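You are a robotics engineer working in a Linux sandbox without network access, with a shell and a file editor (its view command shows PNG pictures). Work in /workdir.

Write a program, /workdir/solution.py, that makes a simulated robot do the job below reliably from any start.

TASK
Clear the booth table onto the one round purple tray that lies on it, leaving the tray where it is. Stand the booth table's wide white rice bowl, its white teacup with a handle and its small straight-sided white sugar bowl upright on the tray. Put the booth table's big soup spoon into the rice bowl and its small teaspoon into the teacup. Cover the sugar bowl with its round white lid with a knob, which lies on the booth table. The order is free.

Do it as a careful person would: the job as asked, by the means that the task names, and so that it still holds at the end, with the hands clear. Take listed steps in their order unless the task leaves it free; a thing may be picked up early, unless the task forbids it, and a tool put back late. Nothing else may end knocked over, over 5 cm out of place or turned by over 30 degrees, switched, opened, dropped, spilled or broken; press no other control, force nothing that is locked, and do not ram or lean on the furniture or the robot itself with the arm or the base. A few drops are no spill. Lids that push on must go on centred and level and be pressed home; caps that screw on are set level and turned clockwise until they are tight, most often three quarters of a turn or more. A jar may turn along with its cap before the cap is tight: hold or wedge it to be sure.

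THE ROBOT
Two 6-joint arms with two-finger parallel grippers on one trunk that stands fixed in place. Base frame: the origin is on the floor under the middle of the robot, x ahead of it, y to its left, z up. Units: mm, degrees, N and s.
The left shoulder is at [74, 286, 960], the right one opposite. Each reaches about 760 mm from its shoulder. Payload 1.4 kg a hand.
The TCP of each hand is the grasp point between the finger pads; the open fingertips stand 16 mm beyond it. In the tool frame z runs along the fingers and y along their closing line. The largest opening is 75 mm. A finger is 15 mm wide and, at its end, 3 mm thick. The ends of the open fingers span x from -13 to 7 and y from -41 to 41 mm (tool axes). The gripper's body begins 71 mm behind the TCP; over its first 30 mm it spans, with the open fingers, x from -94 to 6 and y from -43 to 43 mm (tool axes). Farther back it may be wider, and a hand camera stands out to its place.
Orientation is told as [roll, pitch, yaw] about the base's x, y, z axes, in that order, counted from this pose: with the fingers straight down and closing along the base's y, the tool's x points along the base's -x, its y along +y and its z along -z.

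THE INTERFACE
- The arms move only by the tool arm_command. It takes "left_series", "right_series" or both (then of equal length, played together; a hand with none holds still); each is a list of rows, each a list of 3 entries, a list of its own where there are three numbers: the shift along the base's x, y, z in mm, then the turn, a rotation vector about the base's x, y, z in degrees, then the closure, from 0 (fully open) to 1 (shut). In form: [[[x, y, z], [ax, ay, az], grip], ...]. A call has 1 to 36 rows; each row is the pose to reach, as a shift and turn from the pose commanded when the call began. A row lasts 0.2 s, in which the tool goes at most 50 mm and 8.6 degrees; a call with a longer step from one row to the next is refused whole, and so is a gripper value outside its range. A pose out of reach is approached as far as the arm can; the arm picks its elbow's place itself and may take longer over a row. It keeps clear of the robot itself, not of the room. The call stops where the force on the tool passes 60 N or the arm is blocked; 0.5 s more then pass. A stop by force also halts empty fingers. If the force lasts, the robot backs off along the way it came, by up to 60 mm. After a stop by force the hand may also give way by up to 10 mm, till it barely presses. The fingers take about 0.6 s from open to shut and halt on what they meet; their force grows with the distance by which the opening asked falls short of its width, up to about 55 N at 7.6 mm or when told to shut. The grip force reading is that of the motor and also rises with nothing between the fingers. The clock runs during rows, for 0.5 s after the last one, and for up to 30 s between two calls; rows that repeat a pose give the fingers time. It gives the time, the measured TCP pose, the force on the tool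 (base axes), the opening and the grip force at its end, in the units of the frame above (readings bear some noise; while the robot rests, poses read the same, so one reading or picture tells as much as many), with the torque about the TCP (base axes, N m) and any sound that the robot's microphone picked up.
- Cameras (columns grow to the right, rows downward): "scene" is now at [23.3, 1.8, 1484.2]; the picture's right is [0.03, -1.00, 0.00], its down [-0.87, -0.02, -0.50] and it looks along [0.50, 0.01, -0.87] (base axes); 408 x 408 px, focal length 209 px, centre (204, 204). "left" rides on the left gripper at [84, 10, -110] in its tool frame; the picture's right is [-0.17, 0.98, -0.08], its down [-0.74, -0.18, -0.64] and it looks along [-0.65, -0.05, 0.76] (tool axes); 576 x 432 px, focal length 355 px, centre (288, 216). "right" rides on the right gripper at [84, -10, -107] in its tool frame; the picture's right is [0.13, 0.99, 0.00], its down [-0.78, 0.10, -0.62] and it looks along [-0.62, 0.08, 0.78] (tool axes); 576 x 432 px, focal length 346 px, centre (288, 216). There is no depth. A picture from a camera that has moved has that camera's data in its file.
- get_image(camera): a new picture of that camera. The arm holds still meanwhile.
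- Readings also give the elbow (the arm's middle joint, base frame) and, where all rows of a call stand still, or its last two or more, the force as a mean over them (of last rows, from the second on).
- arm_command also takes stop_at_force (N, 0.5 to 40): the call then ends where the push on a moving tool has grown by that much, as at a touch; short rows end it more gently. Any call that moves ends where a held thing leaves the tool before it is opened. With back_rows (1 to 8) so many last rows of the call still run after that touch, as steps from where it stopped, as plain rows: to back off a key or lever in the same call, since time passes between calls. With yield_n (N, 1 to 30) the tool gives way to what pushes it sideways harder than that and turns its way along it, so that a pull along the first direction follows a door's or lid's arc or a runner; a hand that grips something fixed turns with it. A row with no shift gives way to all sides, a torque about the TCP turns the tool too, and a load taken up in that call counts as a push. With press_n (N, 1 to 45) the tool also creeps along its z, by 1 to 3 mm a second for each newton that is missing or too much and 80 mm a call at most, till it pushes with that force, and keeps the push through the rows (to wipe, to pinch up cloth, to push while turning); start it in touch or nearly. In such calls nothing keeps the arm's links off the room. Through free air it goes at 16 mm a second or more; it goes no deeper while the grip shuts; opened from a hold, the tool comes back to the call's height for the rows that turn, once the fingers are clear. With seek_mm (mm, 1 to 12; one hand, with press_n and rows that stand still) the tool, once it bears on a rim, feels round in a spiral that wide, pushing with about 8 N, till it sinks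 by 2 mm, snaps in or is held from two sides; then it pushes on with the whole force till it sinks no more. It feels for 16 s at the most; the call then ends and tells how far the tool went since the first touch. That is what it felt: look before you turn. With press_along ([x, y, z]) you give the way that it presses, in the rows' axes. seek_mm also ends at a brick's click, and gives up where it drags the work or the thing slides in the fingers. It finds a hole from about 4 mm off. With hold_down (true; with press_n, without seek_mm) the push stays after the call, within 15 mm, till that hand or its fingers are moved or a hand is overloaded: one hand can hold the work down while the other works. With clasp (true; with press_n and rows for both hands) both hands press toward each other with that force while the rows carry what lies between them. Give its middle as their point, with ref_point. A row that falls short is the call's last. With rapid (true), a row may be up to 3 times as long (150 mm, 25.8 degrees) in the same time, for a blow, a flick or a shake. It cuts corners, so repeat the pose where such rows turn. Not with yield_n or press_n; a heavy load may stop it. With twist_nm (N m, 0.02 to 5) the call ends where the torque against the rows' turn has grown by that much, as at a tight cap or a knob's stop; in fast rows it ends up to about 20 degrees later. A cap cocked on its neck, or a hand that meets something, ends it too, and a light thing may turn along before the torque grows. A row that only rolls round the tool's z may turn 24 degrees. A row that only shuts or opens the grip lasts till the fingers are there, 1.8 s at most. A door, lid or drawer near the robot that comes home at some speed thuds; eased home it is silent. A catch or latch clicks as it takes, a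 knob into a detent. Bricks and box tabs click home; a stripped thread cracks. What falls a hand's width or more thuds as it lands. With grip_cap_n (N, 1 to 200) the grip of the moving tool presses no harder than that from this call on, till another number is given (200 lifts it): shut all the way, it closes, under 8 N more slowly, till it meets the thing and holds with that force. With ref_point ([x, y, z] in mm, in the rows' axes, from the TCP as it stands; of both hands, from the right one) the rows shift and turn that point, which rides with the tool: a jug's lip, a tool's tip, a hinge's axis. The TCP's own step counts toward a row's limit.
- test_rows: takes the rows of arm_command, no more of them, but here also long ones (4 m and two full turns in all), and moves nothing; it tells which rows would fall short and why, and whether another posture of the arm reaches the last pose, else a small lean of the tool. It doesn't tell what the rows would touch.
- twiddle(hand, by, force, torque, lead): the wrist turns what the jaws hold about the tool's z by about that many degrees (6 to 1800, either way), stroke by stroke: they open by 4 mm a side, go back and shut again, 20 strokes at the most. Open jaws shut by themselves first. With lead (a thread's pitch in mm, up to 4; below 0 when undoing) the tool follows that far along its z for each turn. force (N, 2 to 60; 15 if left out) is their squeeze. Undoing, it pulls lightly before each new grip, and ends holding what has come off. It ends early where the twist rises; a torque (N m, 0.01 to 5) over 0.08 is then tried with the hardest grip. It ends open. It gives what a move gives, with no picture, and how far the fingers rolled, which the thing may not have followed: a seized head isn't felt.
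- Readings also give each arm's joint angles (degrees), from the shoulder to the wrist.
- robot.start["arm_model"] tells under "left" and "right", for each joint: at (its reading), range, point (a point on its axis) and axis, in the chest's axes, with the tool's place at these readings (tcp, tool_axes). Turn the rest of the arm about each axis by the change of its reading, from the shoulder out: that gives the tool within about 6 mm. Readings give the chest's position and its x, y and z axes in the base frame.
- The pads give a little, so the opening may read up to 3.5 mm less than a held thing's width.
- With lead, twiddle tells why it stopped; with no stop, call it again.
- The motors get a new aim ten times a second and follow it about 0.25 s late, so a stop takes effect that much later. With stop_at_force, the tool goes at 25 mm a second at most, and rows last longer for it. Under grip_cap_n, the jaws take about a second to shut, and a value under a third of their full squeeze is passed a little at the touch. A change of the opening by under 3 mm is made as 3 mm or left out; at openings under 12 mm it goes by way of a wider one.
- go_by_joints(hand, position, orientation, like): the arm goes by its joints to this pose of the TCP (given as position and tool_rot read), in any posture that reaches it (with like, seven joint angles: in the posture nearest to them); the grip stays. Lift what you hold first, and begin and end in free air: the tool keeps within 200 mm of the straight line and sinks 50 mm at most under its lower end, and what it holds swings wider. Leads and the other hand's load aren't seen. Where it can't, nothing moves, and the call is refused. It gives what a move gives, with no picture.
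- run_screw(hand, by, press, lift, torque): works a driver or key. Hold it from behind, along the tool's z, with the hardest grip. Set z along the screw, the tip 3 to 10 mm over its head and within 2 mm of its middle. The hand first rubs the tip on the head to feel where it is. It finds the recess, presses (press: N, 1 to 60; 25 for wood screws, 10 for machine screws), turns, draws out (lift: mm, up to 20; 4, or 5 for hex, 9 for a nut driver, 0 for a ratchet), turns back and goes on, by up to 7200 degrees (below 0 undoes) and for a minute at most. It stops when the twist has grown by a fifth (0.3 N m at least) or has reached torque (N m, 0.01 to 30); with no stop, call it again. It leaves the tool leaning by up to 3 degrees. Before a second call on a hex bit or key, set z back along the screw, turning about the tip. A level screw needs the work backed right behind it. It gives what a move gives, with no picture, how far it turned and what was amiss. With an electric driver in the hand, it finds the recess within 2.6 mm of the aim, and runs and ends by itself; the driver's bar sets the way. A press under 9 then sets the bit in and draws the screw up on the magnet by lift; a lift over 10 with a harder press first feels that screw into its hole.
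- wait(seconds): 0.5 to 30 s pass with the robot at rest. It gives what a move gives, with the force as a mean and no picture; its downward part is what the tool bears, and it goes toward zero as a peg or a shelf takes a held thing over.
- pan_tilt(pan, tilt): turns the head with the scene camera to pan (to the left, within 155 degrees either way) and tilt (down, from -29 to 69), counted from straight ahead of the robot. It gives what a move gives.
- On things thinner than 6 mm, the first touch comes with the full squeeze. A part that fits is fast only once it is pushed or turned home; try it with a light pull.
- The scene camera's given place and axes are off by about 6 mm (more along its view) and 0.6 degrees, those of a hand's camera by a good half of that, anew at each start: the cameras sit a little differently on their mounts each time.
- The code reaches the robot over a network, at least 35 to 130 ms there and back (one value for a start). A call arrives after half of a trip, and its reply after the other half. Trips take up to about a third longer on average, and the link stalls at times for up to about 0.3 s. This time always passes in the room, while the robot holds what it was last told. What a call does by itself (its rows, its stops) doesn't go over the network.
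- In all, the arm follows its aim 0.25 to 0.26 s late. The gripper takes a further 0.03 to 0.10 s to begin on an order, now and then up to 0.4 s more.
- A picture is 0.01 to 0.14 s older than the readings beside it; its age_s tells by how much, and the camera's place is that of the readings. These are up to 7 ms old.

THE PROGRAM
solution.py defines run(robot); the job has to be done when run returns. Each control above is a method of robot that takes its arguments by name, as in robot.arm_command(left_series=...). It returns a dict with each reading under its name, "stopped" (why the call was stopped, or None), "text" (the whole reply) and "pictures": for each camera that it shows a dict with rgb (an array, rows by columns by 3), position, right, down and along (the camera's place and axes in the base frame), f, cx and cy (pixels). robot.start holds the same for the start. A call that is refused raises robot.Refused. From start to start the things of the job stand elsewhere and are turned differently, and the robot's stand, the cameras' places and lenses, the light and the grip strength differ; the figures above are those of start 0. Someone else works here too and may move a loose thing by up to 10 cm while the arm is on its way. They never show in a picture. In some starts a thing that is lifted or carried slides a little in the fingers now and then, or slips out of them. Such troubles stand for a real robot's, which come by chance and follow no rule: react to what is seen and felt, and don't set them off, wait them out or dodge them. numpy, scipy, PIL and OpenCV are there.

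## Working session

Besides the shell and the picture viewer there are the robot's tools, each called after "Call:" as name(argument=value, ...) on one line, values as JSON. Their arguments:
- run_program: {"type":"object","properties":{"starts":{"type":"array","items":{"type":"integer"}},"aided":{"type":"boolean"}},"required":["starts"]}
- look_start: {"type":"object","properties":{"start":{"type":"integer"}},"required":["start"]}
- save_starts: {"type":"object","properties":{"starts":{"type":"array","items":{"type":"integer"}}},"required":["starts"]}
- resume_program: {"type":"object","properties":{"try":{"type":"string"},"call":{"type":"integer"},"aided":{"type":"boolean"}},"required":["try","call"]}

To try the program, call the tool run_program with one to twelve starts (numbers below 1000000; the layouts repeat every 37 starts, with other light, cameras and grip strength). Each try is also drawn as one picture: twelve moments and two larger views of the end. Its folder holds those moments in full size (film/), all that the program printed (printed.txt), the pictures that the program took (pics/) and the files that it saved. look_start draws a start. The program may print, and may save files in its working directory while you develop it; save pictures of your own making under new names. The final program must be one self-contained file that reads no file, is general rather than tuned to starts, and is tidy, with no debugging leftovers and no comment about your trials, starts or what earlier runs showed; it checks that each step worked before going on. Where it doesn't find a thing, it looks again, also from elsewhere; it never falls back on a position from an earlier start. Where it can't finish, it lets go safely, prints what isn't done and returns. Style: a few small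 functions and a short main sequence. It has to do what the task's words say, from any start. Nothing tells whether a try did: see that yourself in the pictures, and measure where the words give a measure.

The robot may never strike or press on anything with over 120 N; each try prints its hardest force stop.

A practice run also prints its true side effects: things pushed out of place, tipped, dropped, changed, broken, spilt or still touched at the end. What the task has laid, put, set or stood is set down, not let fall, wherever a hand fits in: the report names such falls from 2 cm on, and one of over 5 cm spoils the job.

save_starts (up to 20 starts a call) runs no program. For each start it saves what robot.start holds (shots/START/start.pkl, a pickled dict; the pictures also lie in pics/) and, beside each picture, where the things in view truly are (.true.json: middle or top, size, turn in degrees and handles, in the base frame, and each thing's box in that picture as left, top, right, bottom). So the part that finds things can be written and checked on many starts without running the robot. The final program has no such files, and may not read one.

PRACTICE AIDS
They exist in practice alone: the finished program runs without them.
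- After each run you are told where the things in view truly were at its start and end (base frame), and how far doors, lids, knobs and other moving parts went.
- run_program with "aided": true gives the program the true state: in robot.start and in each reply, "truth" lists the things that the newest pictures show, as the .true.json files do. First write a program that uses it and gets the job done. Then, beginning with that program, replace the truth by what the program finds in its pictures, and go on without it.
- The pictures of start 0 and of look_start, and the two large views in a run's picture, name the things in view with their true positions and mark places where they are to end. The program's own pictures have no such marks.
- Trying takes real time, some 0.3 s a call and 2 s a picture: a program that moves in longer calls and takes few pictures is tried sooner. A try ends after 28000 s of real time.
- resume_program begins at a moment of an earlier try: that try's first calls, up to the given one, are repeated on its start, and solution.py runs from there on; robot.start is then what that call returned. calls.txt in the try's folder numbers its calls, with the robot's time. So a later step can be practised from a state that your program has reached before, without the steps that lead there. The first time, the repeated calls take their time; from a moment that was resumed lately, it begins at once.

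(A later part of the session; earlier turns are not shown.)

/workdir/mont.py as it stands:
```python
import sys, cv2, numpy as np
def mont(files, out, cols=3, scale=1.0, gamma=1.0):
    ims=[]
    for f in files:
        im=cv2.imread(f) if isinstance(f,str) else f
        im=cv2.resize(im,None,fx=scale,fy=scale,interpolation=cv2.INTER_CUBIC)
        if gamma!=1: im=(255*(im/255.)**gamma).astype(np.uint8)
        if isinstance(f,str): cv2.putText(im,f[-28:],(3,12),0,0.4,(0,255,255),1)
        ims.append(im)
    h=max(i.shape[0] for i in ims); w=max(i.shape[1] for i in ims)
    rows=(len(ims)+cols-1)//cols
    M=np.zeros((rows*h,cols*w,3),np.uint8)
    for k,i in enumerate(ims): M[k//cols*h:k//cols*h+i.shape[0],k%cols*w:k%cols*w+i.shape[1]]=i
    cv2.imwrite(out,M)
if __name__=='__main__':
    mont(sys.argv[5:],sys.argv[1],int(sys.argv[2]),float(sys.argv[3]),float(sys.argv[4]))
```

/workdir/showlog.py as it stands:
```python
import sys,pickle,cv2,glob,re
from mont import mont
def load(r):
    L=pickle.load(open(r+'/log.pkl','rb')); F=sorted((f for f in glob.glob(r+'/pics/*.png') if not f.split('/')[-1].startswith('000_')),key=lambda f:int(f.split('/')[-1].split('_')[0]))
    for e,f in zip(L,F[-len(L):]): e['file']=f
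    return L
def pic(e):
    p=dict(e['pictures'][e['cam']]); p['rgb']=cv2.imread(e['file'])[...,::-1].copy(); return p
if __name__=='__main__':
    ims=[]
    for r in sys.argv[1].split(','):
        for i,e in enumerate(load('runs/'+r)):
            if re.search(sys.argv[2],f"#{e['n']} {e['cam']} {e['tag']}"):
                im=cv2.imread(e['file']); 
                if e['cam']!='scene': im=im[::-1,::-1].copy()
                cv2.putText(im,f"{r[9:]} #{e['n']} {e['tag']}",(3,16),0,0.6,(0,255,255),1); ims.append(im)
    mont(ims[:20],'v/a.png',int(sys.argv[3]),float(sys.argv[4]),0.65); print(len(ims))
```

```bash
cd /workdir && cat src/a_head.py; cat src/dev.py; cat build.sh final.sh tr.sh
```

```text
"""Clears the booth table onto its tray: three dishes, the sugar bowl's lid and two spoons.

Lengths are in mm, angles in degrees, weights in N; poses are 4x4 matrices in the base frame.
"""
import itertools
from collections import Counter
from contextlib import suppress
from dataclasses import dataclass, field

import cv2
import numpy as np
from scipy import interpolate, ndimage, spatial
from scipy.spatial.transform import Rotation

UP = np.array([0.0, 0.0, 1.0])
SHOULDERS = {"left": np.array([60.0, 300.0, 960.0]), "right": np.array([60.0, -300.0, 960.0])}
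SHOULDER_OUT, UPPER_ARM, FOREARM, WRIST, ELBOW_BEND = 20.0, 264.0, 252.2, 74.0, 13.76
SHOULDER_SIZE = 110.0
WRIST_IN_TOOL = np.array([-44.0, 0.0, -166.3])
JOINT_RANGES = {hand: np.array([base, (-85, 115), (27, 168), (-85.5, 85.5), (-85, 85), (-115, 115)]).T
                for hand, base in (("left", (-74, 145)), ("right", (-145, 74)))}
JOINT_LAG = np.array([0.21, 0.8, 0.39, 0.34, 0.35, 0.22])
JOINT_STIFFNESS = np.array([24.4, 24.4, 24.4, 3.05, 3.05, 3.05])
PLATE_MIDDLE, PLATE_HALF = np.array([40.0, 0.0, 827.0]), np.array([122.0, 435.0, 25.0])
MAX_OPENING, KNOB_OPENING, GRASP_OPENING, PLATE_MARGIN, HAND_WEIGHT = 75.0, 48.0, 36.0, 16.0, 0.23


@dataclass(frozen=True)
class Round:
    """A round thing: the radius, height and half thickness of its rim, its widest radius, its top,
    the slant of its wall at the rim, and its profile as (radius, height) from the foot up."""
    rim: float
    height: float
    lip: float
    radius: float
    top: float
    flare: float = 0.0
    profile: tuple = ()


@dataclass(frozen=True)
class Spoon:
    """A spoon lies along its x axis, head ahead; pitch and seat tell how it rests in its dish."""
    length: float
    top: float
    head: tuple
    handle: tuple
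    grip_at: float
    pitch: float
    seat: tuple


SHAPES = {
    "tray": Round(200.0, 27.0, 2.0, 202.0, 29.0),
    "rice bowl": Round(60.3, 58.0, 2.0, 62.5, 60.0, 11.0, ((30, 5), (40, 12), (50, 23), (57.6, 37), (60.5, 48), (61.8, 56))),
    "teacup": Round(42.3, 60.2, 1.8, 44.0, 62.0, 7.0, ((25, 6), (31, 14), (37.5, 23), (40.6, 34), (42.1, 47), (43.3, 58))),
    "sugar bowl": Round(36.7, 63.0, 2.2, 44.5, 65.0, -8.0,
                        ((31.5, 4), (36.6, 11), (41.3, 19), (44.7, 29), (43.4, 40), (40.1, 51), (38.8, 58), (38.9, 63))),
    "lid": Round(36.4, 8.7, 2.0, 39.0, 36.0, 0.0, ((32.5, 1), (32.5, 5), (37.4, 7), (38.4, 8.7), (37.4, 10.5), (30.5, 13.1),
                                                   (19.7, 16), (7.9, 17.7), (5.1, 22), (8.2, 26.3), (9.8, 31))),
    "teaspoon": Spoon(140.0, 14.0, (22.0, 14.0), (4.3, 2.0), -30.0, 52.0, (2.0, 33.0)),
    "soup spoon": Spoon(177.0, 18.0, (23.5, 22.2), (5.7, 2.6), -42.0, 35.0, (5.0, 28.0)),
}
WEIGHTS = {"rice bowl": 2.85, "teacup": 1.55, "sugar bowl": 1.9, "lid": 0.5, "teaspoon": 0.1, "soup spoon": 0.2}
DISHES = ("rice bowl", "teacup", "sugar bowl")
SPOONS = ("teaspoon", "soup spoon")
HOMES = {"lid": "sugar bowl", "teaspoon": "teacup", "soup spoon": "rice bowl"}
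JOB = DISHES + tuple(HOMES)
TABLE_HEIGHT, TRAY_FLOOR, TRAY_USABLE, TRAY_FLAT = 750.0, 4.0, 132.0, 150.0
LID_SEAT, KNOB_HEIGHT, UPRIGHT = 58.0, 31.0, np.cos(np.radians(15))
LEAST_SCORE = {"tray": 0.25, "lid": 0.5, **dict.fromkeys(DISHES, 0.5), **dict.fromkeys(SPOONS, 0.38)}
LEAST_SPOT, LEAST_HANDLE, SURELY_UPRIGHT, CLOSE_UP = 0.4, 0.62, 0.68, 0.65
ANY_HEIGHT, KNOWN_HEIGHT = (-14, -5, 4, 13, 22), range(-12, 13, 3)
MAX_TRIES, MAX_STEPS = 8, 36


class Failed(Exception):
    """A step did not work."""


@dataclass
class World:
    """What is known: each thing's pose, points of the table's top, and the tool poses that led to nothing."""
    poses: dict = field(default_factory=dict)
    ground: np.ndarray = field(default_factory=lambda: np.empty((0, 3)))
    failed: list = field(default_factory=list)

    @property
    def table(self):
        return self.poses["tray"][2, 3] if "tray" in self.poses else TABLE_HEIGHT

    def is_raised(self, name):
        """Whether a lid or spoon is known to lie on or in a dish."""
        return name in self.poses and self.poses[name][2, 3] > self.table + (48 if name == "lid" else 28)

    def is_tipped(self, name):
        return name in self.poses and self.poses[name][2, 2] < UPRIGHT

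    def stands_on_tray(self, name):
        return name in self.poses and not self.is_tipped(name) and apart(self.poses[name], self.poses["tray"]) < TRAY_FLAT

    def beyond_table(self, poses):
        """How far poses lie outside what is known of the table."""
        return norm(place(poses)[..., None, :2] - self.ground[:, :2]).min(-1, initial=np.inf)

    def shift(self, by):
        """Each camera and posture sees the whole table a little elsewhere."""
        self.poses = {name: shifted(pose, by) for name, pose in self.poses.items()}
        self.ground = self.ground + by


# ---------------------------------------------------------------- geometry

def frame(xyz=(0.0, 0.0, 0.0), order="Z", *angles):
    """Poses from places and intrinsic Euler angles; the arguments broadcast."""
    xyz = np.asarray(xyz, float)
    *angles, _ = np.broadcast_arrays(*(angles or (0.0,)), xyz[..., 0])
    turn = Rotation.from_euler(order, np.stack(angles, -1).reshape(-1, len(order)), degrees=True)
    out = np.zeros(angles[0].shape + (4, 4))
    out[..., :3, :3] = turn.as_matrix().reshape(angles[0].shape + (3, 3))
    out[..., :3, 3], out[..., 3, 3] = xyz, 1.0
    return out


def tool(xyz, yaw, side, lean):
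    """Tool poses: lean points the fingers away from the camera's side, side along their closing line."""
    return frame(xyz, "ZXY", yaw, side, 180.0 - np.asarray(lean))


def tool_angles(pose):
    yaw, side, pitch = Rotation.from_matrix(pose[:3, :3]).as_euler("ZXY", degrees=True)
    return np.array([yaw, side, wrap(180.0 - pitch)])


def wrap(angle):
    return (angle + 180.0) % 360.0 - 180.0


def heading(vector):
    return np.degrees(np.arctan2(vector[..., 1], vector[..., 0]))


def level_vector(angle):
    angle = np.radians(angle)
    return np.stack([np.cos(angle), np.sin(angle), np.zeros_like(angle)], -1)


def norm(vector):
    return np.linalg.norm(vector, axis=-1)


def unit(vector):
    return vector / (norm(vector)[..., None] + 1e-9)


def place(pose):
    return pose[..., :3, 3]


def apart(a, b):
    """The level distance between two poses."""
    return norm(a[..., :2, 3] - b[..., :2, 3])


def shifted(pose, shift):
    out = np.array(pose)
    out[..., :3, 3] += shift
    return out


def carried(pose, points):
    """Points given in a pose's own axes, in the base frame."""
    return points @ np.swapaxes(pose[..., :3, :3], -1, -2) + pose[..., None, :3, 3]


def top_of(name, pose):
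    """The middle of a rim, of the lid's knob or of a spoon."""
    return carried(pose, (8.0 if name in SPOONS else KNOB_HEIGHT if name == "lid" else SHAPES[name].height) * UP[None])[0]


def turn_between(a, b):
    return Rotation.from_matrix(b[..., :3, :3] @ np.swapaxes(a[..., :3, :3], -1, -2)).as_rotvec(degrees=True)


def stepped(pose, shift, turn):
    out = shifted(pose, shift)
    out[:3, :3] = Rotation.from_rotvec(turn, degrees=True).as_matrix() @ pose[:3, :3]
    return out


def tilt_between(a, b):
    """The turn that brings the z axis of one pose to that of another."""
    axis = np.cross(a[:3, 2], b[:3, 2])
    return unit(axis) * np.degrees(np.arctan2(norm(axis), a[:3, 2] @ b[:3, 2]))


def combinations(*ranges):
    return [grid.ravel().astype(float) for grid in np.meshgrid(*ranges, indexing="ij")]


def grid(middle, reach, step, heights=(0,)):
    x, y, z = combinations(np.arange(-reach, reach + 1, step), np.arange(-reach, reach + 1, step), heights)
    return middle + np.column_stack([x, y, z])[np.hypot(x, y) <= reach]


def joints_of(hand, pose):
    """The joint angles for tool poses; beyond reach the elbow comes out straight."""
    x, y, z = (pose[..., :3, k] for k in range(3))
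    wrist = place(pose) + pose[..., :3, :3] @ WRIST_IN_TOOL - SHOULDERS[hand]
    out = level_vector(heading(wrist))
    pitch = np.arctan2((z * out).sum(-1), z[..., 2]) % (2 * np.pi)
    swing = np.arcsin(np.clip((z * np.cross(UP, out)).sum(-1), -1, 1))
    back = np.cos(pitch)[..., None] * out - np.sin(pitch)[..., None] * UP
    roll = np.arctan2((back * y).sum(-1), (back * x).sum(-1))
    far = norm(wrist[..., :2]) - SHOULDER_OUT - WRIST * np.sin(pitch)
    high = wrist[..., 2] - WRIST * np.cos(pitch)
    bend = np.arccos(np.clip((far ** 2 + high ** 2 - UPPER_ARM ** 2 - FOREARM ** 2) / (2 * UPPER_ARM * FOREARM), -1, 1))
    shoulder = np.arctan2(far, high) - np.arctan2(FOREARM * np.sin(bend), UPPER_ARM + FOREARM * np.cos(bend))
    elbow = bend + np.radians(ELBOW_BEND)
    return np.degrees(np.stack([np.radians(heading(wrist)), shoulder, elbow, pitch - shoulder - elbow, swing, roll], -1))


def pose_of(hand, joints):
    """The tool poses for joint angles."""
    base, shoulder, elbow, wrist, swing, roll = np.moveaxis(joints, -1, 0)
    return (frame(SHOULDERS[hand], "Z", base) @ frame((SHOULDER_OUT, 0, 0), "Y", shoulder)
            @ frame(UPPER_ARM * UP, "Y", elbow - ELBOW_BEND) @ frame(FOREARM * UP, "Y", wrist + ELBOW_BEND)
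            @ frame(WRIST * UP, "XZ", -swing, -roll) @ frame(-WRIST_IN_TOOL))


def within_reach(hand, path, margin=0.0):
    """The same poses, drawn toward the shoulder or tipped where a joint would come within this margin of its limit."""
    pulls = np.arange(0, 160, 4.0)
    inward = level_vector(heading(SHOULDERS[hand] - place(path)))
    joints = joints_of(hand, np.array([shifted(path, pull * inward) for pull in pulls]))
    allowed = np.clip(joints, JOINT_RANGES[hand][0] + margin, JOINT_RANGES[hand][1] - margin)
    best = (norm(joints - allowed) + pulls[:, None] / 10).argmin(0)
    return pose_of(hand, allowed[best, range(len(path))])


# ---------------------------------------------------------------- dev helpers
import pickle, os, time, traceback
np.set_printoptions(precision=1, suppress=True, linewidth=200)
NAMES={'used rice bowl':'rice bowl','used teacup':'teacup','sugar bowl':'sugar bowl','sugar bowl lid':'lid','used soup spoon':'soup spoon','teaspoon':'teaspoon','tray':'tray','serving tray':'tray'}
class Spy:
    def __init__(s,robot):
        s.r=robot; s.start=robot.start; s.Refused=robot.Refused; s.T={}; s.log=[]; s.eases=[]; s.last=robot.start; s.tag=''; s.n=0; s.trace=open('trace.txt','w'); s.note(robot.start); s.t0=time.time()
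    def note(s,d):
        for t in d.get('truth',[]) or []:
            if t['name'] in NAMES: s.T[NAMES[t['name']]]=t
    def __getattr__(s,k):
        def f(**kw):
            d=getattr(s.r,k)(**kw); s.note(d); s.n+=1
            if k=='get_image':
                c=kw['camera']; p=dict(d['pictures'][c]); p.pop('rgb')
                s.log.append({**{a:b for a,b in s.last.items() if a not in('pictures','text')},'pictures':{c:p},'cam':c,'tag':s.tag,'T':dict(s.T),'n':s.n,'found':[]})
                print(s.n,'image',c,s.tag,file=s.trace)
            elif 'left_position' in d:
                s.last=d
                for h in ('left','right'):
                    if h+'_series' in kw:
                        extra=[l for l in d['text'].split('\n') if not l.startswith(('left_','right_','time','chest','head','left joints','right joints','stops so far'))]
                        print(s.n,d['time'],h[0],len(kw[h+'_series']),np.array(kw[h+'_series'][-1][0]),d[h+'_position'],d[h+'_tool_rot'],'F',d[h+'_wrist_force'],'w',d[h+'_grip_width'],d[h+'_grip_force'],extra or '',file=s.trace)
                        if extra: print('  !!',s.n,str(extra)[:110])
            s.trace.flush()
            return d
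        return f
    def show(s,n):
        t=s.T.get(n); return t and (t.get('centre'),t['yaw'],t.get('tilt'),t.get('foot_top_z'))
    def save(s): pickle.dump(s.log,open('log.pkl','wb'))
def say(*a): print('#',SPY.n,*a,file=SPY.trace)
def note(what,name,score,pose,keep=True):
    print('#  ',SPY.n,what,name,'%.2f'%score,carried(pose,SHAPES[name].top/2*UP[None])[0],'yaw %.0f'%heading(pose[:3,0]),'tilt',tilt_between(np.eye(4),pose)[:2],SPY.show(name) or '',file=SPY.trace)
    if keep: SPY.log[-1]['found'].append((name,pose.copy(),score,what)); SPY.log[-1]['tag']+='%s %s %.2f '%(what,name,score)
def hook(owner,name,after=None,before=None):
    f=owner[name] if isinstance(owner,dict) else getattr(owner,name)
    def g(*a,**k):
        if before: before(*a,**k)
        r=f(*a,**k)
        if after: after(r,*a,**k)
        return r
    owner.__setitem__(name,g) if isinstance(owner,dict) else setattr(owner,name,g)
def hooks():
    G=globals(); st={}
    hook(G,'believed',before=lambda n,f,l=1:note('observe',n,*f))
    hook(G,'share_spots',lambda r,b,names:[note('survey',n,0,p) for n,p in r.items()])
    hook(G,'round_spots',lambda r,v,w,n,p,c:len(p)<2000 and note('unmoved %.0f'%apart(r[0][1],w.poses[n]),n,*r[0]))
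    hook(G,'turn_by_handle',lambda r,*a:note('handle','teacup',*r,False))
    hook(G,'find_lying',lambda r,v,n,p:note('lying',n,*r))
    def tipped(r,v,n,near,pivot,reach):
        note('seated' if reach>10 else 'held',n,*r)
        if reach>10:
            rise=np.linalg.inv(near)@r[1]; say('lid gape %.1f'%(rise[2,3]+36.4*norm(rise[2,:2])),place(rise))
    hook(G,'find_tipped',tipped)
    hook(G,'carry_out',before=lambda b,m:say('MOVE',m.name,m.hand,'%.1f'%m.cost,'' if m.final else 'RELAY',tool_angles(b.world.poses[m.name]@m.grasp),tool_angles(m.goal@m.hold)))
    hook(Arm,'view',lambda v,s:SPY.log[-1].update(error=np.subtract(SPY.log[-1]['pictures'][s.hand]['position'],v.eye)))
    hook(Arm,'grip',lambda r,s,o:o==0 and note('gripped %.1f'%s.width,s.move.name,0,s.pose@np.linalg.inv(s.move.hold),False))
    hook(Arm,'touch_down',lambda r,s,t,*a:say('   touch',r,place(s.pose)-place(t)))
    Failed.__init__=lambda s,m:(Exception.__init__(s,m),say('Failed:',m))[0]
_run=globals().get('run')
def run(robot):
    global SPY
    SPY=Spy(robot); hooks()
    try: globals().get('main',_run)(SPY)
    finally: SPY.save()
cat src/{a_head,b_plan,d_see,c_arm,e_job,dev}.py $1 > solution.py && python3 -c "import runpy; runpy.run_path('solution.py')"
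cat src/{a_head,b_plan,d_see,c_arm,e_job}.py > solution.py && python3 -c "import runpy; runpy.run_path('solution.py')"
# tr.sh run from to [all]
awk -v a=$2 -v b=$3 -v all=$4 '{n=($1=="#")?$2:$1} n+0>=a && n+0<=b && ($1=="#" || (all && $2!="image"))' runs/$1/trace.txt | grep -v " mount " | cut -c1-190
```

```bash
cd /workdir && cat src/d_see.py
```

```text
# ---------------------------------------------------------------- seeing

def box_corners(low, high):
    return np.array(list(itertools.product(*zip(low, high))), float)


def hand_hulls(pose, opening):
    """The corners of convex bodies that cover the gripper's body and its fingers."""
    finger = np.vstack([box_corners((-12, -1, 16), (6, 5, 17)), box_corners((-60, -1, -72), (6, 34, -52))])
    hulls = [box_corners((-94, -opening / 2 - 36, -105), (6, opening / 2 + 30, -62))]
    return [carried(pose, hull) for hull in hulls + [(finger + (0, opening / 2, 0)) * (1, side, 1) for side in (-1, 1)]]


def lid_hull():
    ring = level_vector(np.arange(0, 360, 20.0))
    return np.vstack([34 * ring, 40 * ring + 6 * UP, 40 * ring + 11 * UP, 11 * ring + 36 * UP])


def camera_pose(picture):
    pose = frame(picture["position"])
    pose[:3, :3] = Rotation.from_matrix(np.transpose([picture["right"], picture["down"], picture["along"]])).as_matrix()
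    return pose


class View:
    """A picture, its camera, and the part of it that the robot does not hide."""

    def __init__(self, picture, hulls=(), error=0.0):
        self.axes, self.eye, self.f = camera_pose(picture)[:3, :3], np.subtract(picture["position"], error), picture["f"]
        self.centre = np.array([picture["cx"], picture["cy"]]) - 0.5
        self.rgb = np.asarray(picture["rgb"], np.float32) + 4
        self.light = np.log(self.rgb.mean(2))
        self.shown = np.ones(self.light.shape, np.float32)
        for hull in [box_corners(PLATE_MIDDLE - PLATE_HALF, PLATE_MIDDLE + PLATE_HALF), *hulls]:
            self.hide(hull)

    def hide(self, hull):
        points = np.linspace(hull[:, None], hull[None], 30).reshape(-1, 3)
        points = points[(points - self.eye) @ self.axes[:, 2] > 10]
        if len(points):
            cv2.fillConvexPoly(self.shown, cv2.convexHull(np.int32(self.pixels(points))), 0)

    def pixels(self, points):
        local = ((points - self.eye).reshape(-1, 3) @ self.axes).reshape(points.shape)
        return local[..., :2] * (self.f / np.maximum(local[..., 2:], 1)) + self.centre

    def scale(self, point):
        """The size of a pixel at this point."""
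        return max((point - self.eye) @ self.axes[:, 2], 90) / self.f

    def sample(self, image, points):
        pixels = np.float32(self.pixels(points)).reshape(1, -1, 2)
        parts = [cv2.remap(image, pixels[:, k:k + 30000], None, cv2.INTER_LINEAR) for k in range(0, pixels.shape[1], 30000)]
        return np.hstack(parts).reshape(points.shape[:-1] + image.shape[2:])

    def marks(self, scale, level=0.25):
        """How much each pixel stands out from its surroundings, from 0 to 1."""
        ground = np.log(cv2.medianBlur(np.uint8(self.rgb - 4), 2 * int(20 / scale + 4) + 1) + 4.0)
        square = ((np.log(self.rgb) - ground) ** 2).mean(2)
        return np.float32(square / (square + level ** 2))

    def showing(self, name, scale):
        """An image in which the named thing is bright."""
        if name in SPOONS:
            return 0.2 * ndimage.grey_closing(self.marks(scale, 0.35), 2 * int(1.2 / scale) + 1)
        return np.log(self.rgb) @ (0.7, -1.0, 0.3) if name == "tray" else self.light

    def edges(self, showing, blur, sharp=False):
        """The edges of the picture's brightness, and those of an image that shows a thing bright."""
        plain = self.edges_of(self.light, blur, sharp)
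        return plain, plain if showing is self.light else self.edges_of(showing, blur, sharp)

    def edges_of(self, light, blur, sharp):
        """For each pixel, the way its edge runs in space with the bright side to the left, and whether it is shown.
        Strong edges count little more than weak ones; if sharp, they count fully only along their crest."""
        down, right = (ndimage.gaussian_filter(light, blur, order) for order in ((1, 0), (0, 1)))
        v, u = (np.indices(light.shape) - self.centre[::-1, None, None]) / self.f
        way = np.cross(np.dstack([u, v, np.ones_like(u)]), np.dstack([right, down, -right * u - down * v])) @ self.axes.T
        slope = np.hypot(right, down) * blur * 2.5
        crest = ndimage.maximum_filter(slope, 2 * int(1.7 * blur) + 1) if sharp else slope
        way *= (self.shown * slope / (crest + (0.2 if sharp else 0.07)) / (norm(way) + 1e-9))[..., None]
        return np.float32(np.dstack([way, self.shown]))


def curve(points, swell, bright, both_sides=False):
    """Rows (point, tangent, swell, bright) of an outline that has the thing to its left and lies swell outside the points."""
    tangents = np.gradient(points, axis=0, edge_order=2)
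    rows = np.column_stack(np.broadcast_arrays(*points.T, *tangents.T, swell, bright, both_sides))
    return np.vstack([rows, rows * (1, 1, 1, -1, -1, -1, 1, 1, 1)]) if both_sides else rows


def handle_line(name, count):
    """Points along a spoon's arched handle, from its end to its neck."""
    shape, part = SHAPES[name], np.linspace(0, 1, count)
    end, neck = shape.handle[0] - shape.length / 2, shape.length / 2 - 2 * shape.head[0] - 4
    rise = np.interp(part, np.linspace(0, 1, 6), (0.17, 0.14, 0.35, 0.68, 0.92, 0.8))
    return np.column_stack([end + part * (neck - end), 0 * part, shape.top * rise])


def outline_of(name, detail=1):
    """The edges by which a thing is known, in its own axes."""
    shape, ring = SHAPES[name], level_vector(np.arange(0, 360, 15 / detail))
    if name in SPOONS:
        handle = handle_line(name, 12 * detail)
        width = np.interp(np.linspace(0, 1, len(handle)), (0.2, 1), shape.handle)
        head = ring[::2] * (*shape.head, 0) + (shape.length / 2 - shape.head[0], 0, 0.72 * shape.top)
        tip = shape.handle[0] * level_vector(np.linspace(140, 220, 1 + 2 * detail)) + handle[0]
        return np.vstack([part for bright in (0, 1)
                          for part in (curve(handle, width, bright, True), curve(head, 0.5, bright), curve(tip, 0.5, bright))])
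    rim = curve(shape.rim * ring + shape.height * UP, shape.lip, 1, name in DISHES)
    return np.vstack([rim, curve(5.5 * ring[::3] + KNOB_HEIGHT * UP, 4.5, 0)]) if name == "lid" else rim


def flanks(profile, eye, count):
    """The outline rows where rays from the eye graze a round body with this profile."""
    out, up = interpolate.pchip_interpolate(range(len(profile)), profile, np.linspace(0, len(profile) - 1, count)).T
    slant = -np.gradient(out) / np.gradient(up)
    cosine = (out + slant * (up - eye[2])) / norm(eye[:2])
    out, up, slant, cosine = np.tile(np.array([out, up, slant, cosine])[:, np.abs(cosine) < 1], 2)[..., None]
    ways = level_vector(heading(eye) + np.degrees(np.arccos(cosine[:, 0])) * np.repeat((-1, 1), len(out) // 2))
    points = out * ways + up * UP
    return np.pad(np.hstack([points, np.cross(ways + slant * UP, points - eye)]), ((0, 0), (0, 3)))


def outline_in(view, name, pose, detail, blur):
    """A thing's outline as a view shows it in about this pose: with its flanks, less what it hides itself,
    and with the two sides of thin parts moved apart by the blur."""
    outline, profile = outline_of(name, detail), np.array(getattr(SHAPES[name], "profile", ()))
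    outline[:, 6] = np.where(outline[:, 8], (outline[:, 6] ** 4 + blur ** 4) ** 0.25, outline[:, 6])
    eye = carried(np.linalg.inv(pose), view.eye[None])[0]
    if not len(profile) or norm(eye) > 380:
        return outline
    outline = np.vstack([outline, flanks(profile, eye, 2 * len(profile) * detail)])
    rays = unit(outline[:, :3] - eye)
    before = outline[:, :3] - np.arange(4, 90, 4)[:, None, None] * rays
    inside = np.interp(before[..., 2] + outline[:, 6], profile[:, 1], profile[:, 0], 0, 0) > norm(before[..., :2]) + 1
    on_wall = outline[:, 8] * unit(np.cross(rays, outline[:, 3:6]))[:, 2] < -0.35
    hidden = inside.any(0) | on_wall
    return outline if hidden.all() else outline[~hidden]


def evidence(view, edges, outline, poses, shifts=np.zeros(3)):
    """How well the edges bear out an outline at each of the poses, from 0 to 1; what is hidden counts little."""
    total = shown = 0.0
    for bright in np.unique(outline[:, 7]):
        rows = outline[outline[:, 7] == bright]
        points, tangents = carried(poses, rows[:, :3]), rows[:, 3:6] @ np.swapaxes(poses[..., :3, :3], -1, -2)
        rays = unit(points - view.eye)
        outward = unit(np.cross(rays, tangents))
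        found = view.sample(edges[int(bright)], points + rows[:, 6:7] * outward + shifts)
        along = np.einsum("...k,...k", found[..., :3], np.cross(outward, rays))
        if not bright:
            along = 2 * np.abs(along) - 1.15 * np.sqrt(np.einsum("...k,...k", found[..., :3], found[..., :3]))
        total, shown = total + along.sum(-1), shown + found[..., 3].sum(-1)
    return total / (0.7 * shown + 0.3 * len(outline))


def finger_evidence(view, poses, opening):
    """How well a hand's picture shows the dark ends of its fingers at each of the tool poses."""
    corners = np.array([(6, 6.6, -4), (6, 3.1, 16), (6, 0, 16), (-4.7, 0, 16), (-27.4, 0, -14)]) + (0, opening / 2, 0)
    outline = [curve(np.linspace(start, end, count)[1:-1][::-side] * (1, side, 1), 0, 1)
               for side in (-1, 1) for start, end, count in zip(corners, corners[1:], (10, 5, 5, 8))]
    return evidence(view, view.edges(view.light, 1.3, True), np.vstack(outline), poses)


def peaks(points, scores, spacing, count):
    """The indices of the best points that keep this spacing."""
    found, left = [], np.argsort(-scores)
    while len(left) and len(found) < count:
        found.append(left[0])
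        left = left[norm(points[left] - points[left[0]]) > spacing]
    return found


def search(view, name, poses, shifts, step, count):
    """The likeliest poses of a thing among these poses under these shifts, which lie step apart."""
    usual = shifted(poses[len(poses) // 2], shifts.mean(0))
    scale = view.scale(place(usual))
    blur = max(0.55 * step / scale, 0.7)
    edges, outline = view.edges(view.showing(name, scale), blur), outline_in(view, name, usual, 1, np.hypot(blur, 0.6) * scale)
    parts = np.array_split(shifts[:, None, None], 1 + len(shifts) * len(poses) // 2000)
    scores = np.vstack([evidence(view, edges, outline, poses, part) for part in parts])
    return [shifted(poses[scores[k].argmax()], shifts[k]) for k in peaks(shifts, scores.max(1), 4 * step, count)]


def fit(view, name, pose, spread, pivot=None):
    """The score and the pose near this one that suits the picture best; spread is how far it may be off in each of six ways."""
    scale, random = view.scale(place(pose)), np.random.default_rng(0)
    mean, cover, light, found = np.zeros(6), np.eye(6), view.showing(name, scale), pose
    pivot = outline_of(name)[:, :3].mean(0) if pivot is None else pivot
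    blurs = np.array([min(0.6 * spread[0], 2.0), min(0.4 * spread[0], 1.0), 1.0])
    for blur, sharp in zip(np.clip(blurs / scale, 0.7, (9, 9, 1.2)), (spread[0] > 2, True, True)):
        edges, outline = view.edges(light, blur, sharp), outline_in(view, name, found, 3, np.hypot(blur, 0.6) * scale)
        cover = 2 * cover
        for _ in range(6):
            draws = np.clip(np.vstack([mean, random.multivariate_normal(mean, cover, 200)]), -3.5, 3.5)
            steps = draws * spread
            poses = pose @ frame(pivot + steps[:, :3], "XYZ", *steps[:, 3:].T) @ frame(-pivot)
            order = np.argsort(draws ** 2 @ (0.001, 0.001, 0.003, 0.003, 0.003, 0.001) - evidence(view, edges, outline, poses))
            best, found = draws[order[:25]], poses[order[0]]
            mean, cover = best.mean(0), (best - mean).T @ (best - mean) / len(best)
    return evidence(view, view.edges(light, blur), outline, found), found


def find(view, name, near, reach, close=False):
    """The score and pose of a thing in a hand's picture, within this reach of a pose; close up, its height and turn are known."""
    if name in SPOONS:
        turns, heights, spread = np.arange(-10, 11, 5) if close else np.arange(-180, 180, 5), (-6, 6), (5, 2, 4, 0, 1.5, 2)
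        groups = [near @ frame((0, 0, 0), "Z", part) for part in (turns[abs(turns) < 90], turns[abs(turns) >= 90]) if len(part)]
    else:
        groups, heights, spread = [near[None]], KNOWN_HEIGHT if close else ANY_HEIGHT, (4, 4, 3 if close else 6, 2.5, 2.5, 0)
    step = 6 if name == "tray" else 3
    guesses = [guess for poses in groups for guess in search(view, name, poses, grid(0, reach, step, heights), step, 3)]
    return best_of(fit(view, name, guess, spread) for guess in guesses)


def find_again(view, name, near):
    """The score and pose of a round thing that a picture from close by has just shown in this pose."""
    guesses = search(view, name, near[None], grid(0, 10, 2, (-4, -2, 0, 2, 4)), 2, 2)
    return best_of(fit(view, name, guess, (1.5, 1.5, 1, 0.5, 0.5, 0)) for guess in [near, *guesses])


def find_tipped(view, name, near, pivot, reach):
    """The score and pose of a round thing that may have tipped about a point in its own axes and slid a little."""
    tipped = near @ frame(pivot, "XY", *combinations(range(-24, 25, 4), range(-24, 25, 4))) @ frame(-pivot)
    guesses = [near, *search(view, name, tipped, grid(0, reach, 3, (-6, -3, 0, 3, 6)), 3, 1)]
    steady, moved = (fit(view, name, guess, (2, 2, 2, 4, 4, 0), pivot) for guess in guesses)
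    return polished(view, name, moved[1] if moved[0] > steady[0] + 0.08 else steady[1])


def find_lying(view, name, point):
    """The score and pose of a round thing that lies tipped at about this point of the table; the pose that explains most wins."""
    def worth(found):
        return (found[0] - 0.25) * len(outline_in(view, name, found[1], 3, 1.0))

    top, ways = SHAPES[name].top * UP, combinations(range(0, 360, 18), (15, 38, 60, 82))
    poses = frame(point + 38 * UP, "ZY", *ways) @ frame(-top / 2)
    edges, shifts = view.edges(view.light, 2.5 / view.scale(point)), grid(0, 60, 4, (-8, 10))
    scores = np.array([evidence(view, edges, outline_in(view, name, pose, 1, 2.5), pose, shifts[:, None]) for pose in poses])
    guesses = sorted(zip(scores.max(1), shifted(poses, shifts[scores.argmax(1)])), key=worth)[-6:]
    return max((fit(view, name, guess, (4, 4, 5, 7, 7, 0)) for _, guess in guesses), key=worth)


def find_inside(view, name, dish):
    """The score and pose of a spoon that leans in the dish with this pose; its handle has to show from the side."""
    shape = SHAPES[name]
    yaw, pitch = combinations(range(0, 360, 4), shape.pitch + np.array([-14, -6, 2]))
    poses = frame(place(dish) + (shape.seat[1] - 10) * UP, "ZY", yaw, pitch) @ frame((shape.head[0] - shape.length / 2, 0, -6))
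    guesses = search(view, name, poses[poses[:, :3, 0] @ unit(place(dish) - view.eye) < 0.85], grid(0, 24, 3), 3, 2)
    score, pose = best_of(fit(view, name, guess, (4, 3, 3, 8, 3, 2)) for guess in guesses)
    outline = outline_of(name, 3)
    return (score + evidence(view, view.edges(view.light, 1.2), outline[outline[:, 8] > outline[:, 7]], pose)) / 2, pose


def is_open(view, bowl):
    """Whether the sugar bowl's rim suits a hand's picture better than the lid in its place."""
    return find(view, "sugar bowl", bowl, 36)[0] > find(view, "lid", shifted(bowl, LID_SEAT * UP), 36)[0]


def polished(view, name, pose):
    """The best of several close fits along the line of view, the way in which a picture tells least."""
    toward = unit(view.eye - top_of(name, pose))
    return best_of(fit(view, name, shifted(pose, nearer * toward), (1, 1, 1, 2, 2, 0)) for nearer in (-3, 0, 2, 5))


def best_of(found):
    return max(found, key=lambda pair: pair[0])


def find_tray(view):
    """The score and pose of the purple tray within the robot's reach, in the head's picture."""
    guesses = search(view, "tray", frame([(300, 0, TABLE_HEIGHT)]), grid(0, 900, 15, (-40, 0, 40)), 15, 3)
    return best_of(fit(view, "tray", guess, (8, 8, 30, 0, 0, 0)) for guess in guesses)


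def turn_by_handle(view, cup):
    """The score of the teacup's handle, and the cup's pose with its x axis along the handle."""
    outline = curve(np.linspace((48, 0, 52), (64, 0, 48), 8), 4.0, 1, True)
    poses = cup @ frame((0, 0, 0), "Z", np.arange(0, 360, 1.5))
    scores = evidence(view, view.edges(view.light, 1.2), outline, poses)
    return scores.max(), poses[scores.argmax()]


def spoon_marks(view, marks, name, poses):
    """How much the picture shows a thin mark with a head on plain ground at each of the poses."""
    shape, ring, margin = SHAPES[name], level_vector(np.arange(0, 360, 60.0)), 8 + 2.5 * view.scale(place(poses).mean(0))
    head = np.array([shape.length / 2 - shape.head[0], 0, 0.6 * shape.top])
    handle = handle_line(name, 10)
    body = carried(poses, np.vstack([handle, head + 0.6 * ring * (*shape.head, 0)]))
    ground = carried(poses, np.vstack([handle[:8:2] + (0, margin, 0), handle[:8:2] - (0, margin, 0), handle[0] - (margin + 5, 0, 0),
                                       head + np.delete(ring, 3, 0) * (shape.head[0] + margin, shape.head[1] + margin, 0)]))
    light, shown = view.sample(view.light, ground), view.sample(view.shown, ground) + 1e-3
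    usual = np.average(light, 1, shown)
    uneven = np.average(view.sample(marks, ground) + 2 * np.abs(light - usual[:, None]), 1, shown)
    return view.sample(marks, body).mean(1) / (0.7 * view.sample(view.shown, body).mean(1) + 0.3) - uneven


def round_spots(view, world, name, points, count):
    """The likeliest scores and poses of a dish or the lid in the head's picture."""
    points = points[clearance(world, frame(points), np.array([(0, 0, 20, 20)]), (name,), table=False) > 0]
    if name == "lid":
        light = view.sample(ndimage.uniform_filter(view.light, 7), points + 15 * UP)
        points = points[light >= np.percentile(light, 75)]
    guesses = search(view, name, frame([points.mean(0)]), points - points.mean(0), 5, count)
    return sorted((fit(view, name, guess, (3, 3, 0, 0, 0, 0)) for guess in guesses), key=lambda pair: -pair[0])


def spoon_spots(view, world, name, points, count):
    """The likeliest scores and poses of a spoon in the head's picture."""
    marks = view.marks(view.scale(points.mean(0))) * view.shown
    poses = standing(points[view.sample(ndimage.maximum_filter(marks, 3), points + 8 * UP) > 0.4], 9)
    poses = poses[clearance(world, poses, thing_balls(name)[::2], (name,), table=False) > -4]
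    scores = spoon_marks(view, marks, name, poses) if len(poses) else np.empty(0)
    return [(scores[k], poses[k]) for k in peaks(place(poses), scores, 90, count)]


def changed_spots(view, earlier, world, name, points, count):
    """The poses at which the head's picture shows something that an earlier one did not and no known thing explains."""
    points = points[clearance(world, frame(points), np.array([(0, 0, 55, 25)]), (name,), table=False) > 0]
    now, then = (ndimage.gaussian_gradient_magnitude(each.light, 1.0) for each in (view, earlier))
    scores = view.sample(ndimage.gaussian_filter((now - then) * view.shown * earlier.shown, 7), points + SHAPES[name].top / 2 * UP)
    return frame(points[peaks(points, scores, 70, count)])


def likely_spots(view, world, name, points, count):
    return (spoon_spots if name in SPOONS else round_spots)(view, world, name, points, count)
```

```bash
cd /workdir && bash tr.sh 031_start169 70 96 1; ls runs | tail -30; cat t_pick.py
```

```text
#   70 observe tray 0.51 [769.9 -44.  771.1] yaw -0 tilt [ 0.5 -1.6] 
71 171.4 r 7 [-190.9  -85.2   69.6] [444.3, -256.9, 957.2] [-10.0, 0.1, 75.2] F [5.7, 1.2, 1.3] w 75.0 0.1 
#   72 observe rice bowl 0.74 [ 484.6 -221.8  783.2] yaw -0 tilt [ 1.2 -1.3] 
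73 174.6 r 8 [ -41.    13.  -102.7] [400.9, -245.4, 858.0] [-14.6, -40.2, 69.9] F [6.3, 1.0, -1.8] w 35.9 0.1 
#   74 observe rice bowl 0.69 [ 480.9 -224.   783.9] yaw -0 tilt [ 0.9 -1.2] 
75 177.1 r 6 [ 30.6  49.1 -24.9] [427.3, -198.1, 832.6] [-14.5, -41.0, 69.9] F [-3.4, -0.9, 0.7] w 35.9 0.1 
#   76 observe rice bowl 0.67 [ 479.1 -219.3  783. ] yaw -0 tilt [ 1.2 -1.4] 
77 179.0 r 4 [ -7.1   3.7 -10.9] [426.0, -193.0, 826.8] [-14.7, -41.0, 69.7] F [-0.7, -2.1, 2.8] w 35.9 0.1 
78 180.6 r 5 [ -0.4   0.1 -23.5] [425.7, -193.1, 802.1] [-14.6, -41.0, 69.8] F [-0.6, -0.2, 1.0] w 35.9 0.0 
79 182.1 r 3 [0. 0. 0.] [423.9, -193.6, 801.2] [-14.0, -40.7, 69.2] F [-0.2, -1.1, 1.6] w 9.7 53.7 
#   79 gripped 9.7 rice bowl 0.00 [ 475.9 -220.5  779.4] yaw -0 tilt [-0.2  0.6] 
80 184.3 r 8 [19.8  3.3 48.9] [427.4, -192.7, 828.6] [-14.7, -41.4, 69.8] F [0.3, -0.2, -5.9] w 9.7 54.2 
81 188.3 r 13 [234.2  44.1  12.7] [666.0, -145.4, 844.8] [-11.1, -39.2, 67.1] F [-15.6, -1.1, -1.9] w 3.4 54.2 
#   82 held rice bowl 0.62 [ 718.9 -170.6  798.3] yaw -0 tilt [-0.6  8.9] 
83 192.0 r 10 [15.  -2.  36.5] [678.3, -150.7, 862.4] [-23.3, -42.9, 75.4] F [16.1, 2.3, -2.8] w 3.4 54.0 
84 193.7 r 6 [ -3.2   4.7 -31.7] [679.1, -148.0, 852.2] [-23.8, -43.0, 75.7] F [-11.4, -2.7, -1.4] w 3.4 54.4 
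85 194.9 r 3 [-1.4  1.5 -4.5] [678.5, -146.5, 847.8] [-23.6, -43.1, 75.8] F [-1.3, -0.8, -0.6] w 3.4 54.1 
86 196.0 r 3 [ 1.   0.2 -3.3] [677.6, -146.4, 844.9] [-23.5, -43.1, 75.8] F [-1.0, -0.1, -0.9] w 3.4 53.1 
87 197.2 r 3 [ 0.1 -0.  -4. ] [678.9, -146.2, 843.0] [-23.9, -43.2, 76.0] F [0.6, 0.0, 0.6] w 3.4 54.0 
88 198.3 r 3 [ 0.2 -0.7 -4. ] [680.7, -146.7, 842.1] [-24.5, -43.3, 76.3] F [1.1, 0.3, 0.4] w 3.4 53.9 
# 88    touch True [ 6.5  0.2 12.8]
89 199.7 r 4 [-8.4 -5.1 -7.1] [677.2, -151.1, 836.7] [-23.3, -42.5, 74.9] F [-1.3, -1.7, 0.5] w 3.4 54.3 
90 201.0 r 3 [0. 0. 0.] [676.9, -150.9, 836.6] [-23.2, -42.5, 74.8] F [-5.0, -0.8, -1.3] w 19.3 0.0 
91 203.2 r 8 [-2.2 -0.9 47.1] [676.0, -151.4, 873.3] [-22.9, -42.4, 74.6] F [-6.8, -1.5, -2.9] w 19.3 0.0 
92 208.2 r 22 [-538.7 -521.7  190.8] [142.0, -671.1, 1075.0] [-0.1, -29.6, -76.9] F [1.5, -2.3, 0.2] w 19.3 0.0 
#   94 survey sugar bowl 0.00 [742.8 -10.  785.7] yaw 0 tilt [0. 0.] 
#   94 survey teacup 0.00 [747.4 121.6 784.2] yaw 0 tilt [0. 0.] 
#   94 survey rice bowl 0.00 [ 739.  -188.7  783.2] yaw 0 tilt [0. 0.] 
95 215.9 r 19 [ 528.9  462.1 -127.8] [667.2, -206.7, 946.2] [32.6, 25.5, -89.0] F [8.0, -0.5, 0.1] w 74.3 0.0 
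#   96 observe rice bowl 0.76 [ 734.1 -192.6  790.8] yaw 0 tilt [-0.6 -1.1] 
028_start157
028_start158
028_start159
028_start160
029_start150
029_start157
029_start159
029_start160
030_start134
030_start135
030_start137
030_start150
030_start151
030_start153
030_start155
030_start161
030_start162
030_start163
031_start164
031_start165
031_start166
031_start167
031_start168
031_start169
031_start170
031_start171
031_start172
031_start173
031_start174
031_start185
from lab import *
ims=[]
for a in sys.argv[1].split(','):
    r,ns=a.split(':'); ns=[int(n) for n in ns.split('+')]
    for e in load('runs/'+r):
        if e['n'] in ns:
            k=float(sys.argv[3]); im=draw(view_of(e),[(n,P,(0,255,0) if n!='lid' else (0,0,255)) for n,P,s,w in e['found']],'',k,True)
            cv2.putText(im,f"{r[4:]} #{e['n']} {e['tag']}",(3,14),0,0.5,(0,255,255),1); ims.append(im)
mont(ims[:24],'v/a.png',int(sys.argv[2])); print(len(ims))
```

```bash
cd /workdir && python3 t_pick.py 031_start169:70+76+82+94 2 1.2
```

```text
4
```

View /workdir/v/a.png

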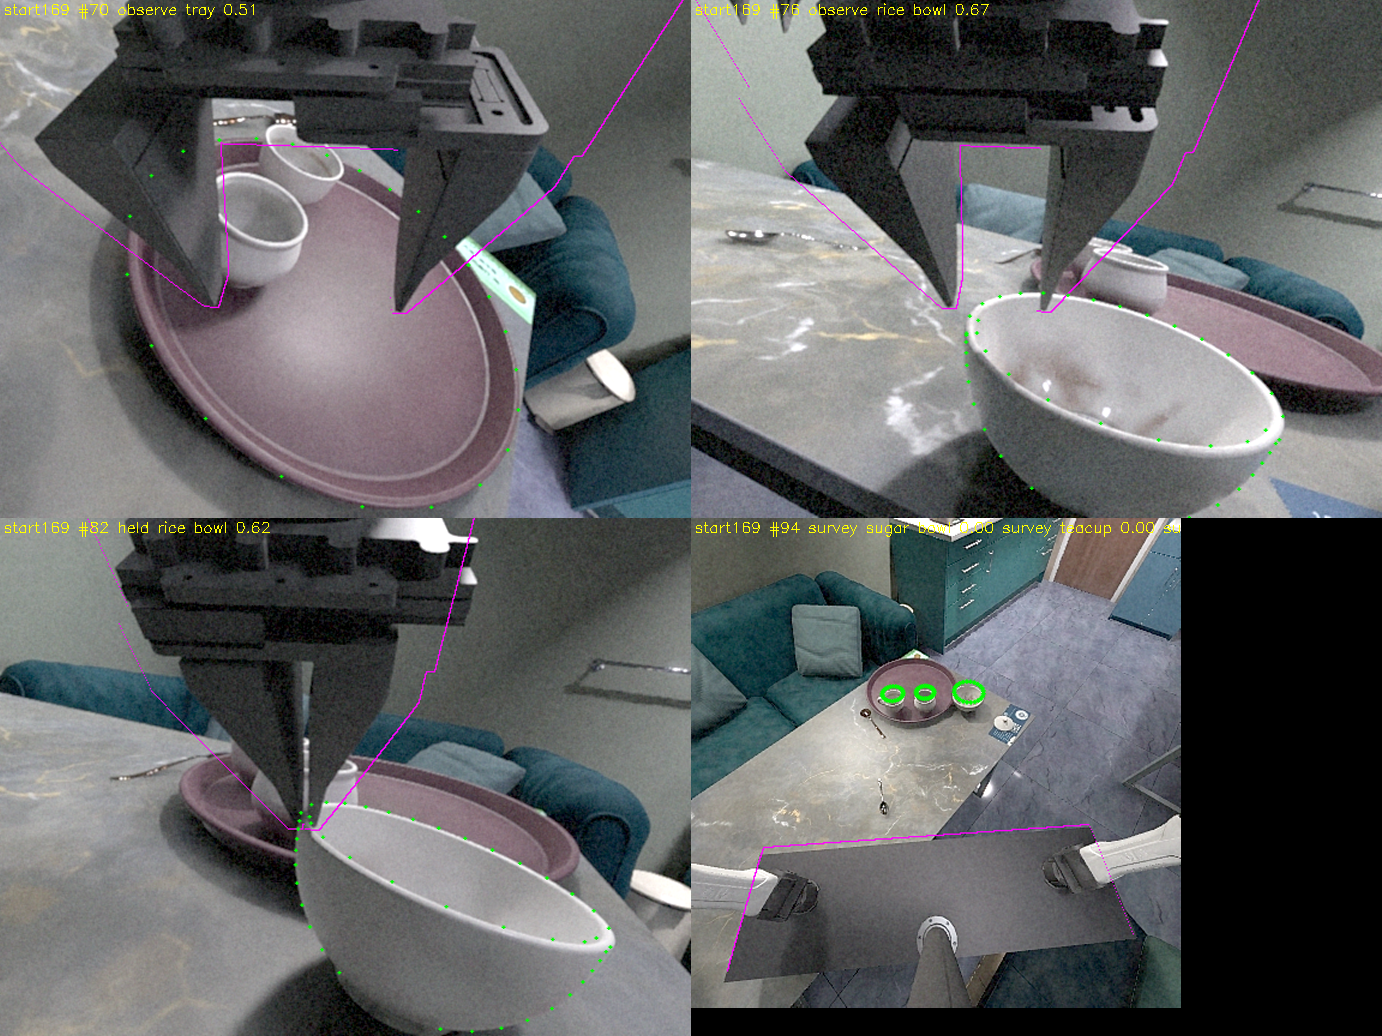

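```bash
cd /workdir && ls runs/031_start169; cat t_slips.py; cat t_hang.py | head -40; cat lab.py
```

```text
calls.txt
film
film.png
log.pkl
pics
printed.txt
solution.py
trace.txt
import re,glob
n=0
for f in sorted(glob.glob('runs/0[12]*/trace.txt')):
    cur=None; n+=1; L=open(f).read().split('\n'); k=0
    for i,l in enumerate(L):
        g=re.search(r'(\d+) gripped (\S+) ([a-z ]+)',l)
        if g: cur=g
        if 'left the tool' in l and not l.startswith('#') and cur:
            p=l.split(); print(f[5:18],cur[3],'w',cur[2],'calls after grip',int(p[0])-int(cur[1]),'rows',p[3],re.search(r'row \d+',l)[0])
        if 'has left the fingers' in l: print(f[5:18],l)
print(n)
from lab import *
for name in DISHES:
  for r in sorted(glob.glob('runs/'+sys.argv[1])):
    for e in load(r):
        for n,P,s,w in e['found']:
            if n==name and w=='held':
                T=hand_pose(e); H=np.linalg.inv(P)@T; p=carried(H,np.array([(-4.,0,0)]))[0]; out=level_vector(heading(p))
                y=H[:3,1]*np.sign(H[:3,1]@out)
                print(n,r[5:],e['n'],'%.2f'%s,'r %.1f z %.1f'%(norm(p[:2]),p[2]),'flare %.1f'%np.degrees(-np.arcsin(y[2])),'lean %.0f'%tool_angles(H)[2],'tool lean %.0f'%tool_angles(T)[2],'w',e[e['cam']+'_grip_width'],'true tilt',e['T'][n]['tilt'])
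import os
os.environ['OMP_NUM_THREADS']=os.environ['OPENBLAS_NUM_THREADS']='1'
import sys,time,glob,re
exec(''.join(open('src/%s.py'%f).read() for f in ('a_head','b_plan','c_arm','d_see','dev')))
from showlog import load,pic
from mont import mont
def hand_pose(e,h=None):
    h=h or e['cam']; return frame(e[h+'_position'],'xyz',*e[h+'_tool_rot'])@tool((0,0,0),0,0,0)
def view_of(e):
    return View(pic(e),hand_hulls(hand_pose(e),e[e['cam']+'_grip_width']) if e['cam']!='scene' else (),e.get('error',0.0))
def draw(v,items,text='',k=1,mask=True):
    im=(255*np.clip((v.rgb[...,::-1]-4)/np.percentile(v.rgb,99.5),0,1)**0.65).astype(np.uint8).copy()
    if mask: im[(cv2.dilate(v.shown,np.ones((2,2)))>v.shown)]=(255,0,255)
    im=cv2.resize(im,None,fx=k,fy=k,interpolation=cv2.INTER_CUBIC)
    for n,P,col in items:
        o=outline_in(v,n,P,1,0) if isinstance(n,str) else n; p=carried(P,o[:,:3]); t=o[:,3:6]@P[:3,:3].T; p=p+o[:,6:7]*unit(np.cross(p-v.eye,t))
        for a,b in (v.pixels(p)+0.5)*k-0.5:
            if abs(a)<5000 and abs(b)<5000: cv2.circle(im,(int(round(a*16)),int(round(b*16))),20,col,-1,cv2.LINE_AA,4)
    if v.light.shape[0]!=v.light.shape[1]: im=im[::-1,::-1].copy()
    cv2.putText(im,text,(3,18),0,0.65,(0,255,255),2); return im
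def tilt(P): return np.degrees(np.arccos(min(P[2,2],1)))
RUNS=sorted(glob.glob('runs/008_*'),key=lambda r:int(r.split('start')[1]))
def zoom(v,items,text,k=3,half=(110,100)):
    im=draw(v,items,'',k,False); c=v.pixels(np.mean([top_of(n,P) for n,P,_ in items],0)[None])[0]
    c=(np.array(v.light.shape[::-1])-c)*k; im=cv2.copyMakeBorder(im,600,600,600,600,0); x,y=(c+600).astype(int)
    im=im[y-half[1]*k:y+half[1]*k,x-half[0]*k:x+half[0]*k].copy(); cv2.putText(im,text,(3,18),0,0.65,(0,255,255),2); return im
```

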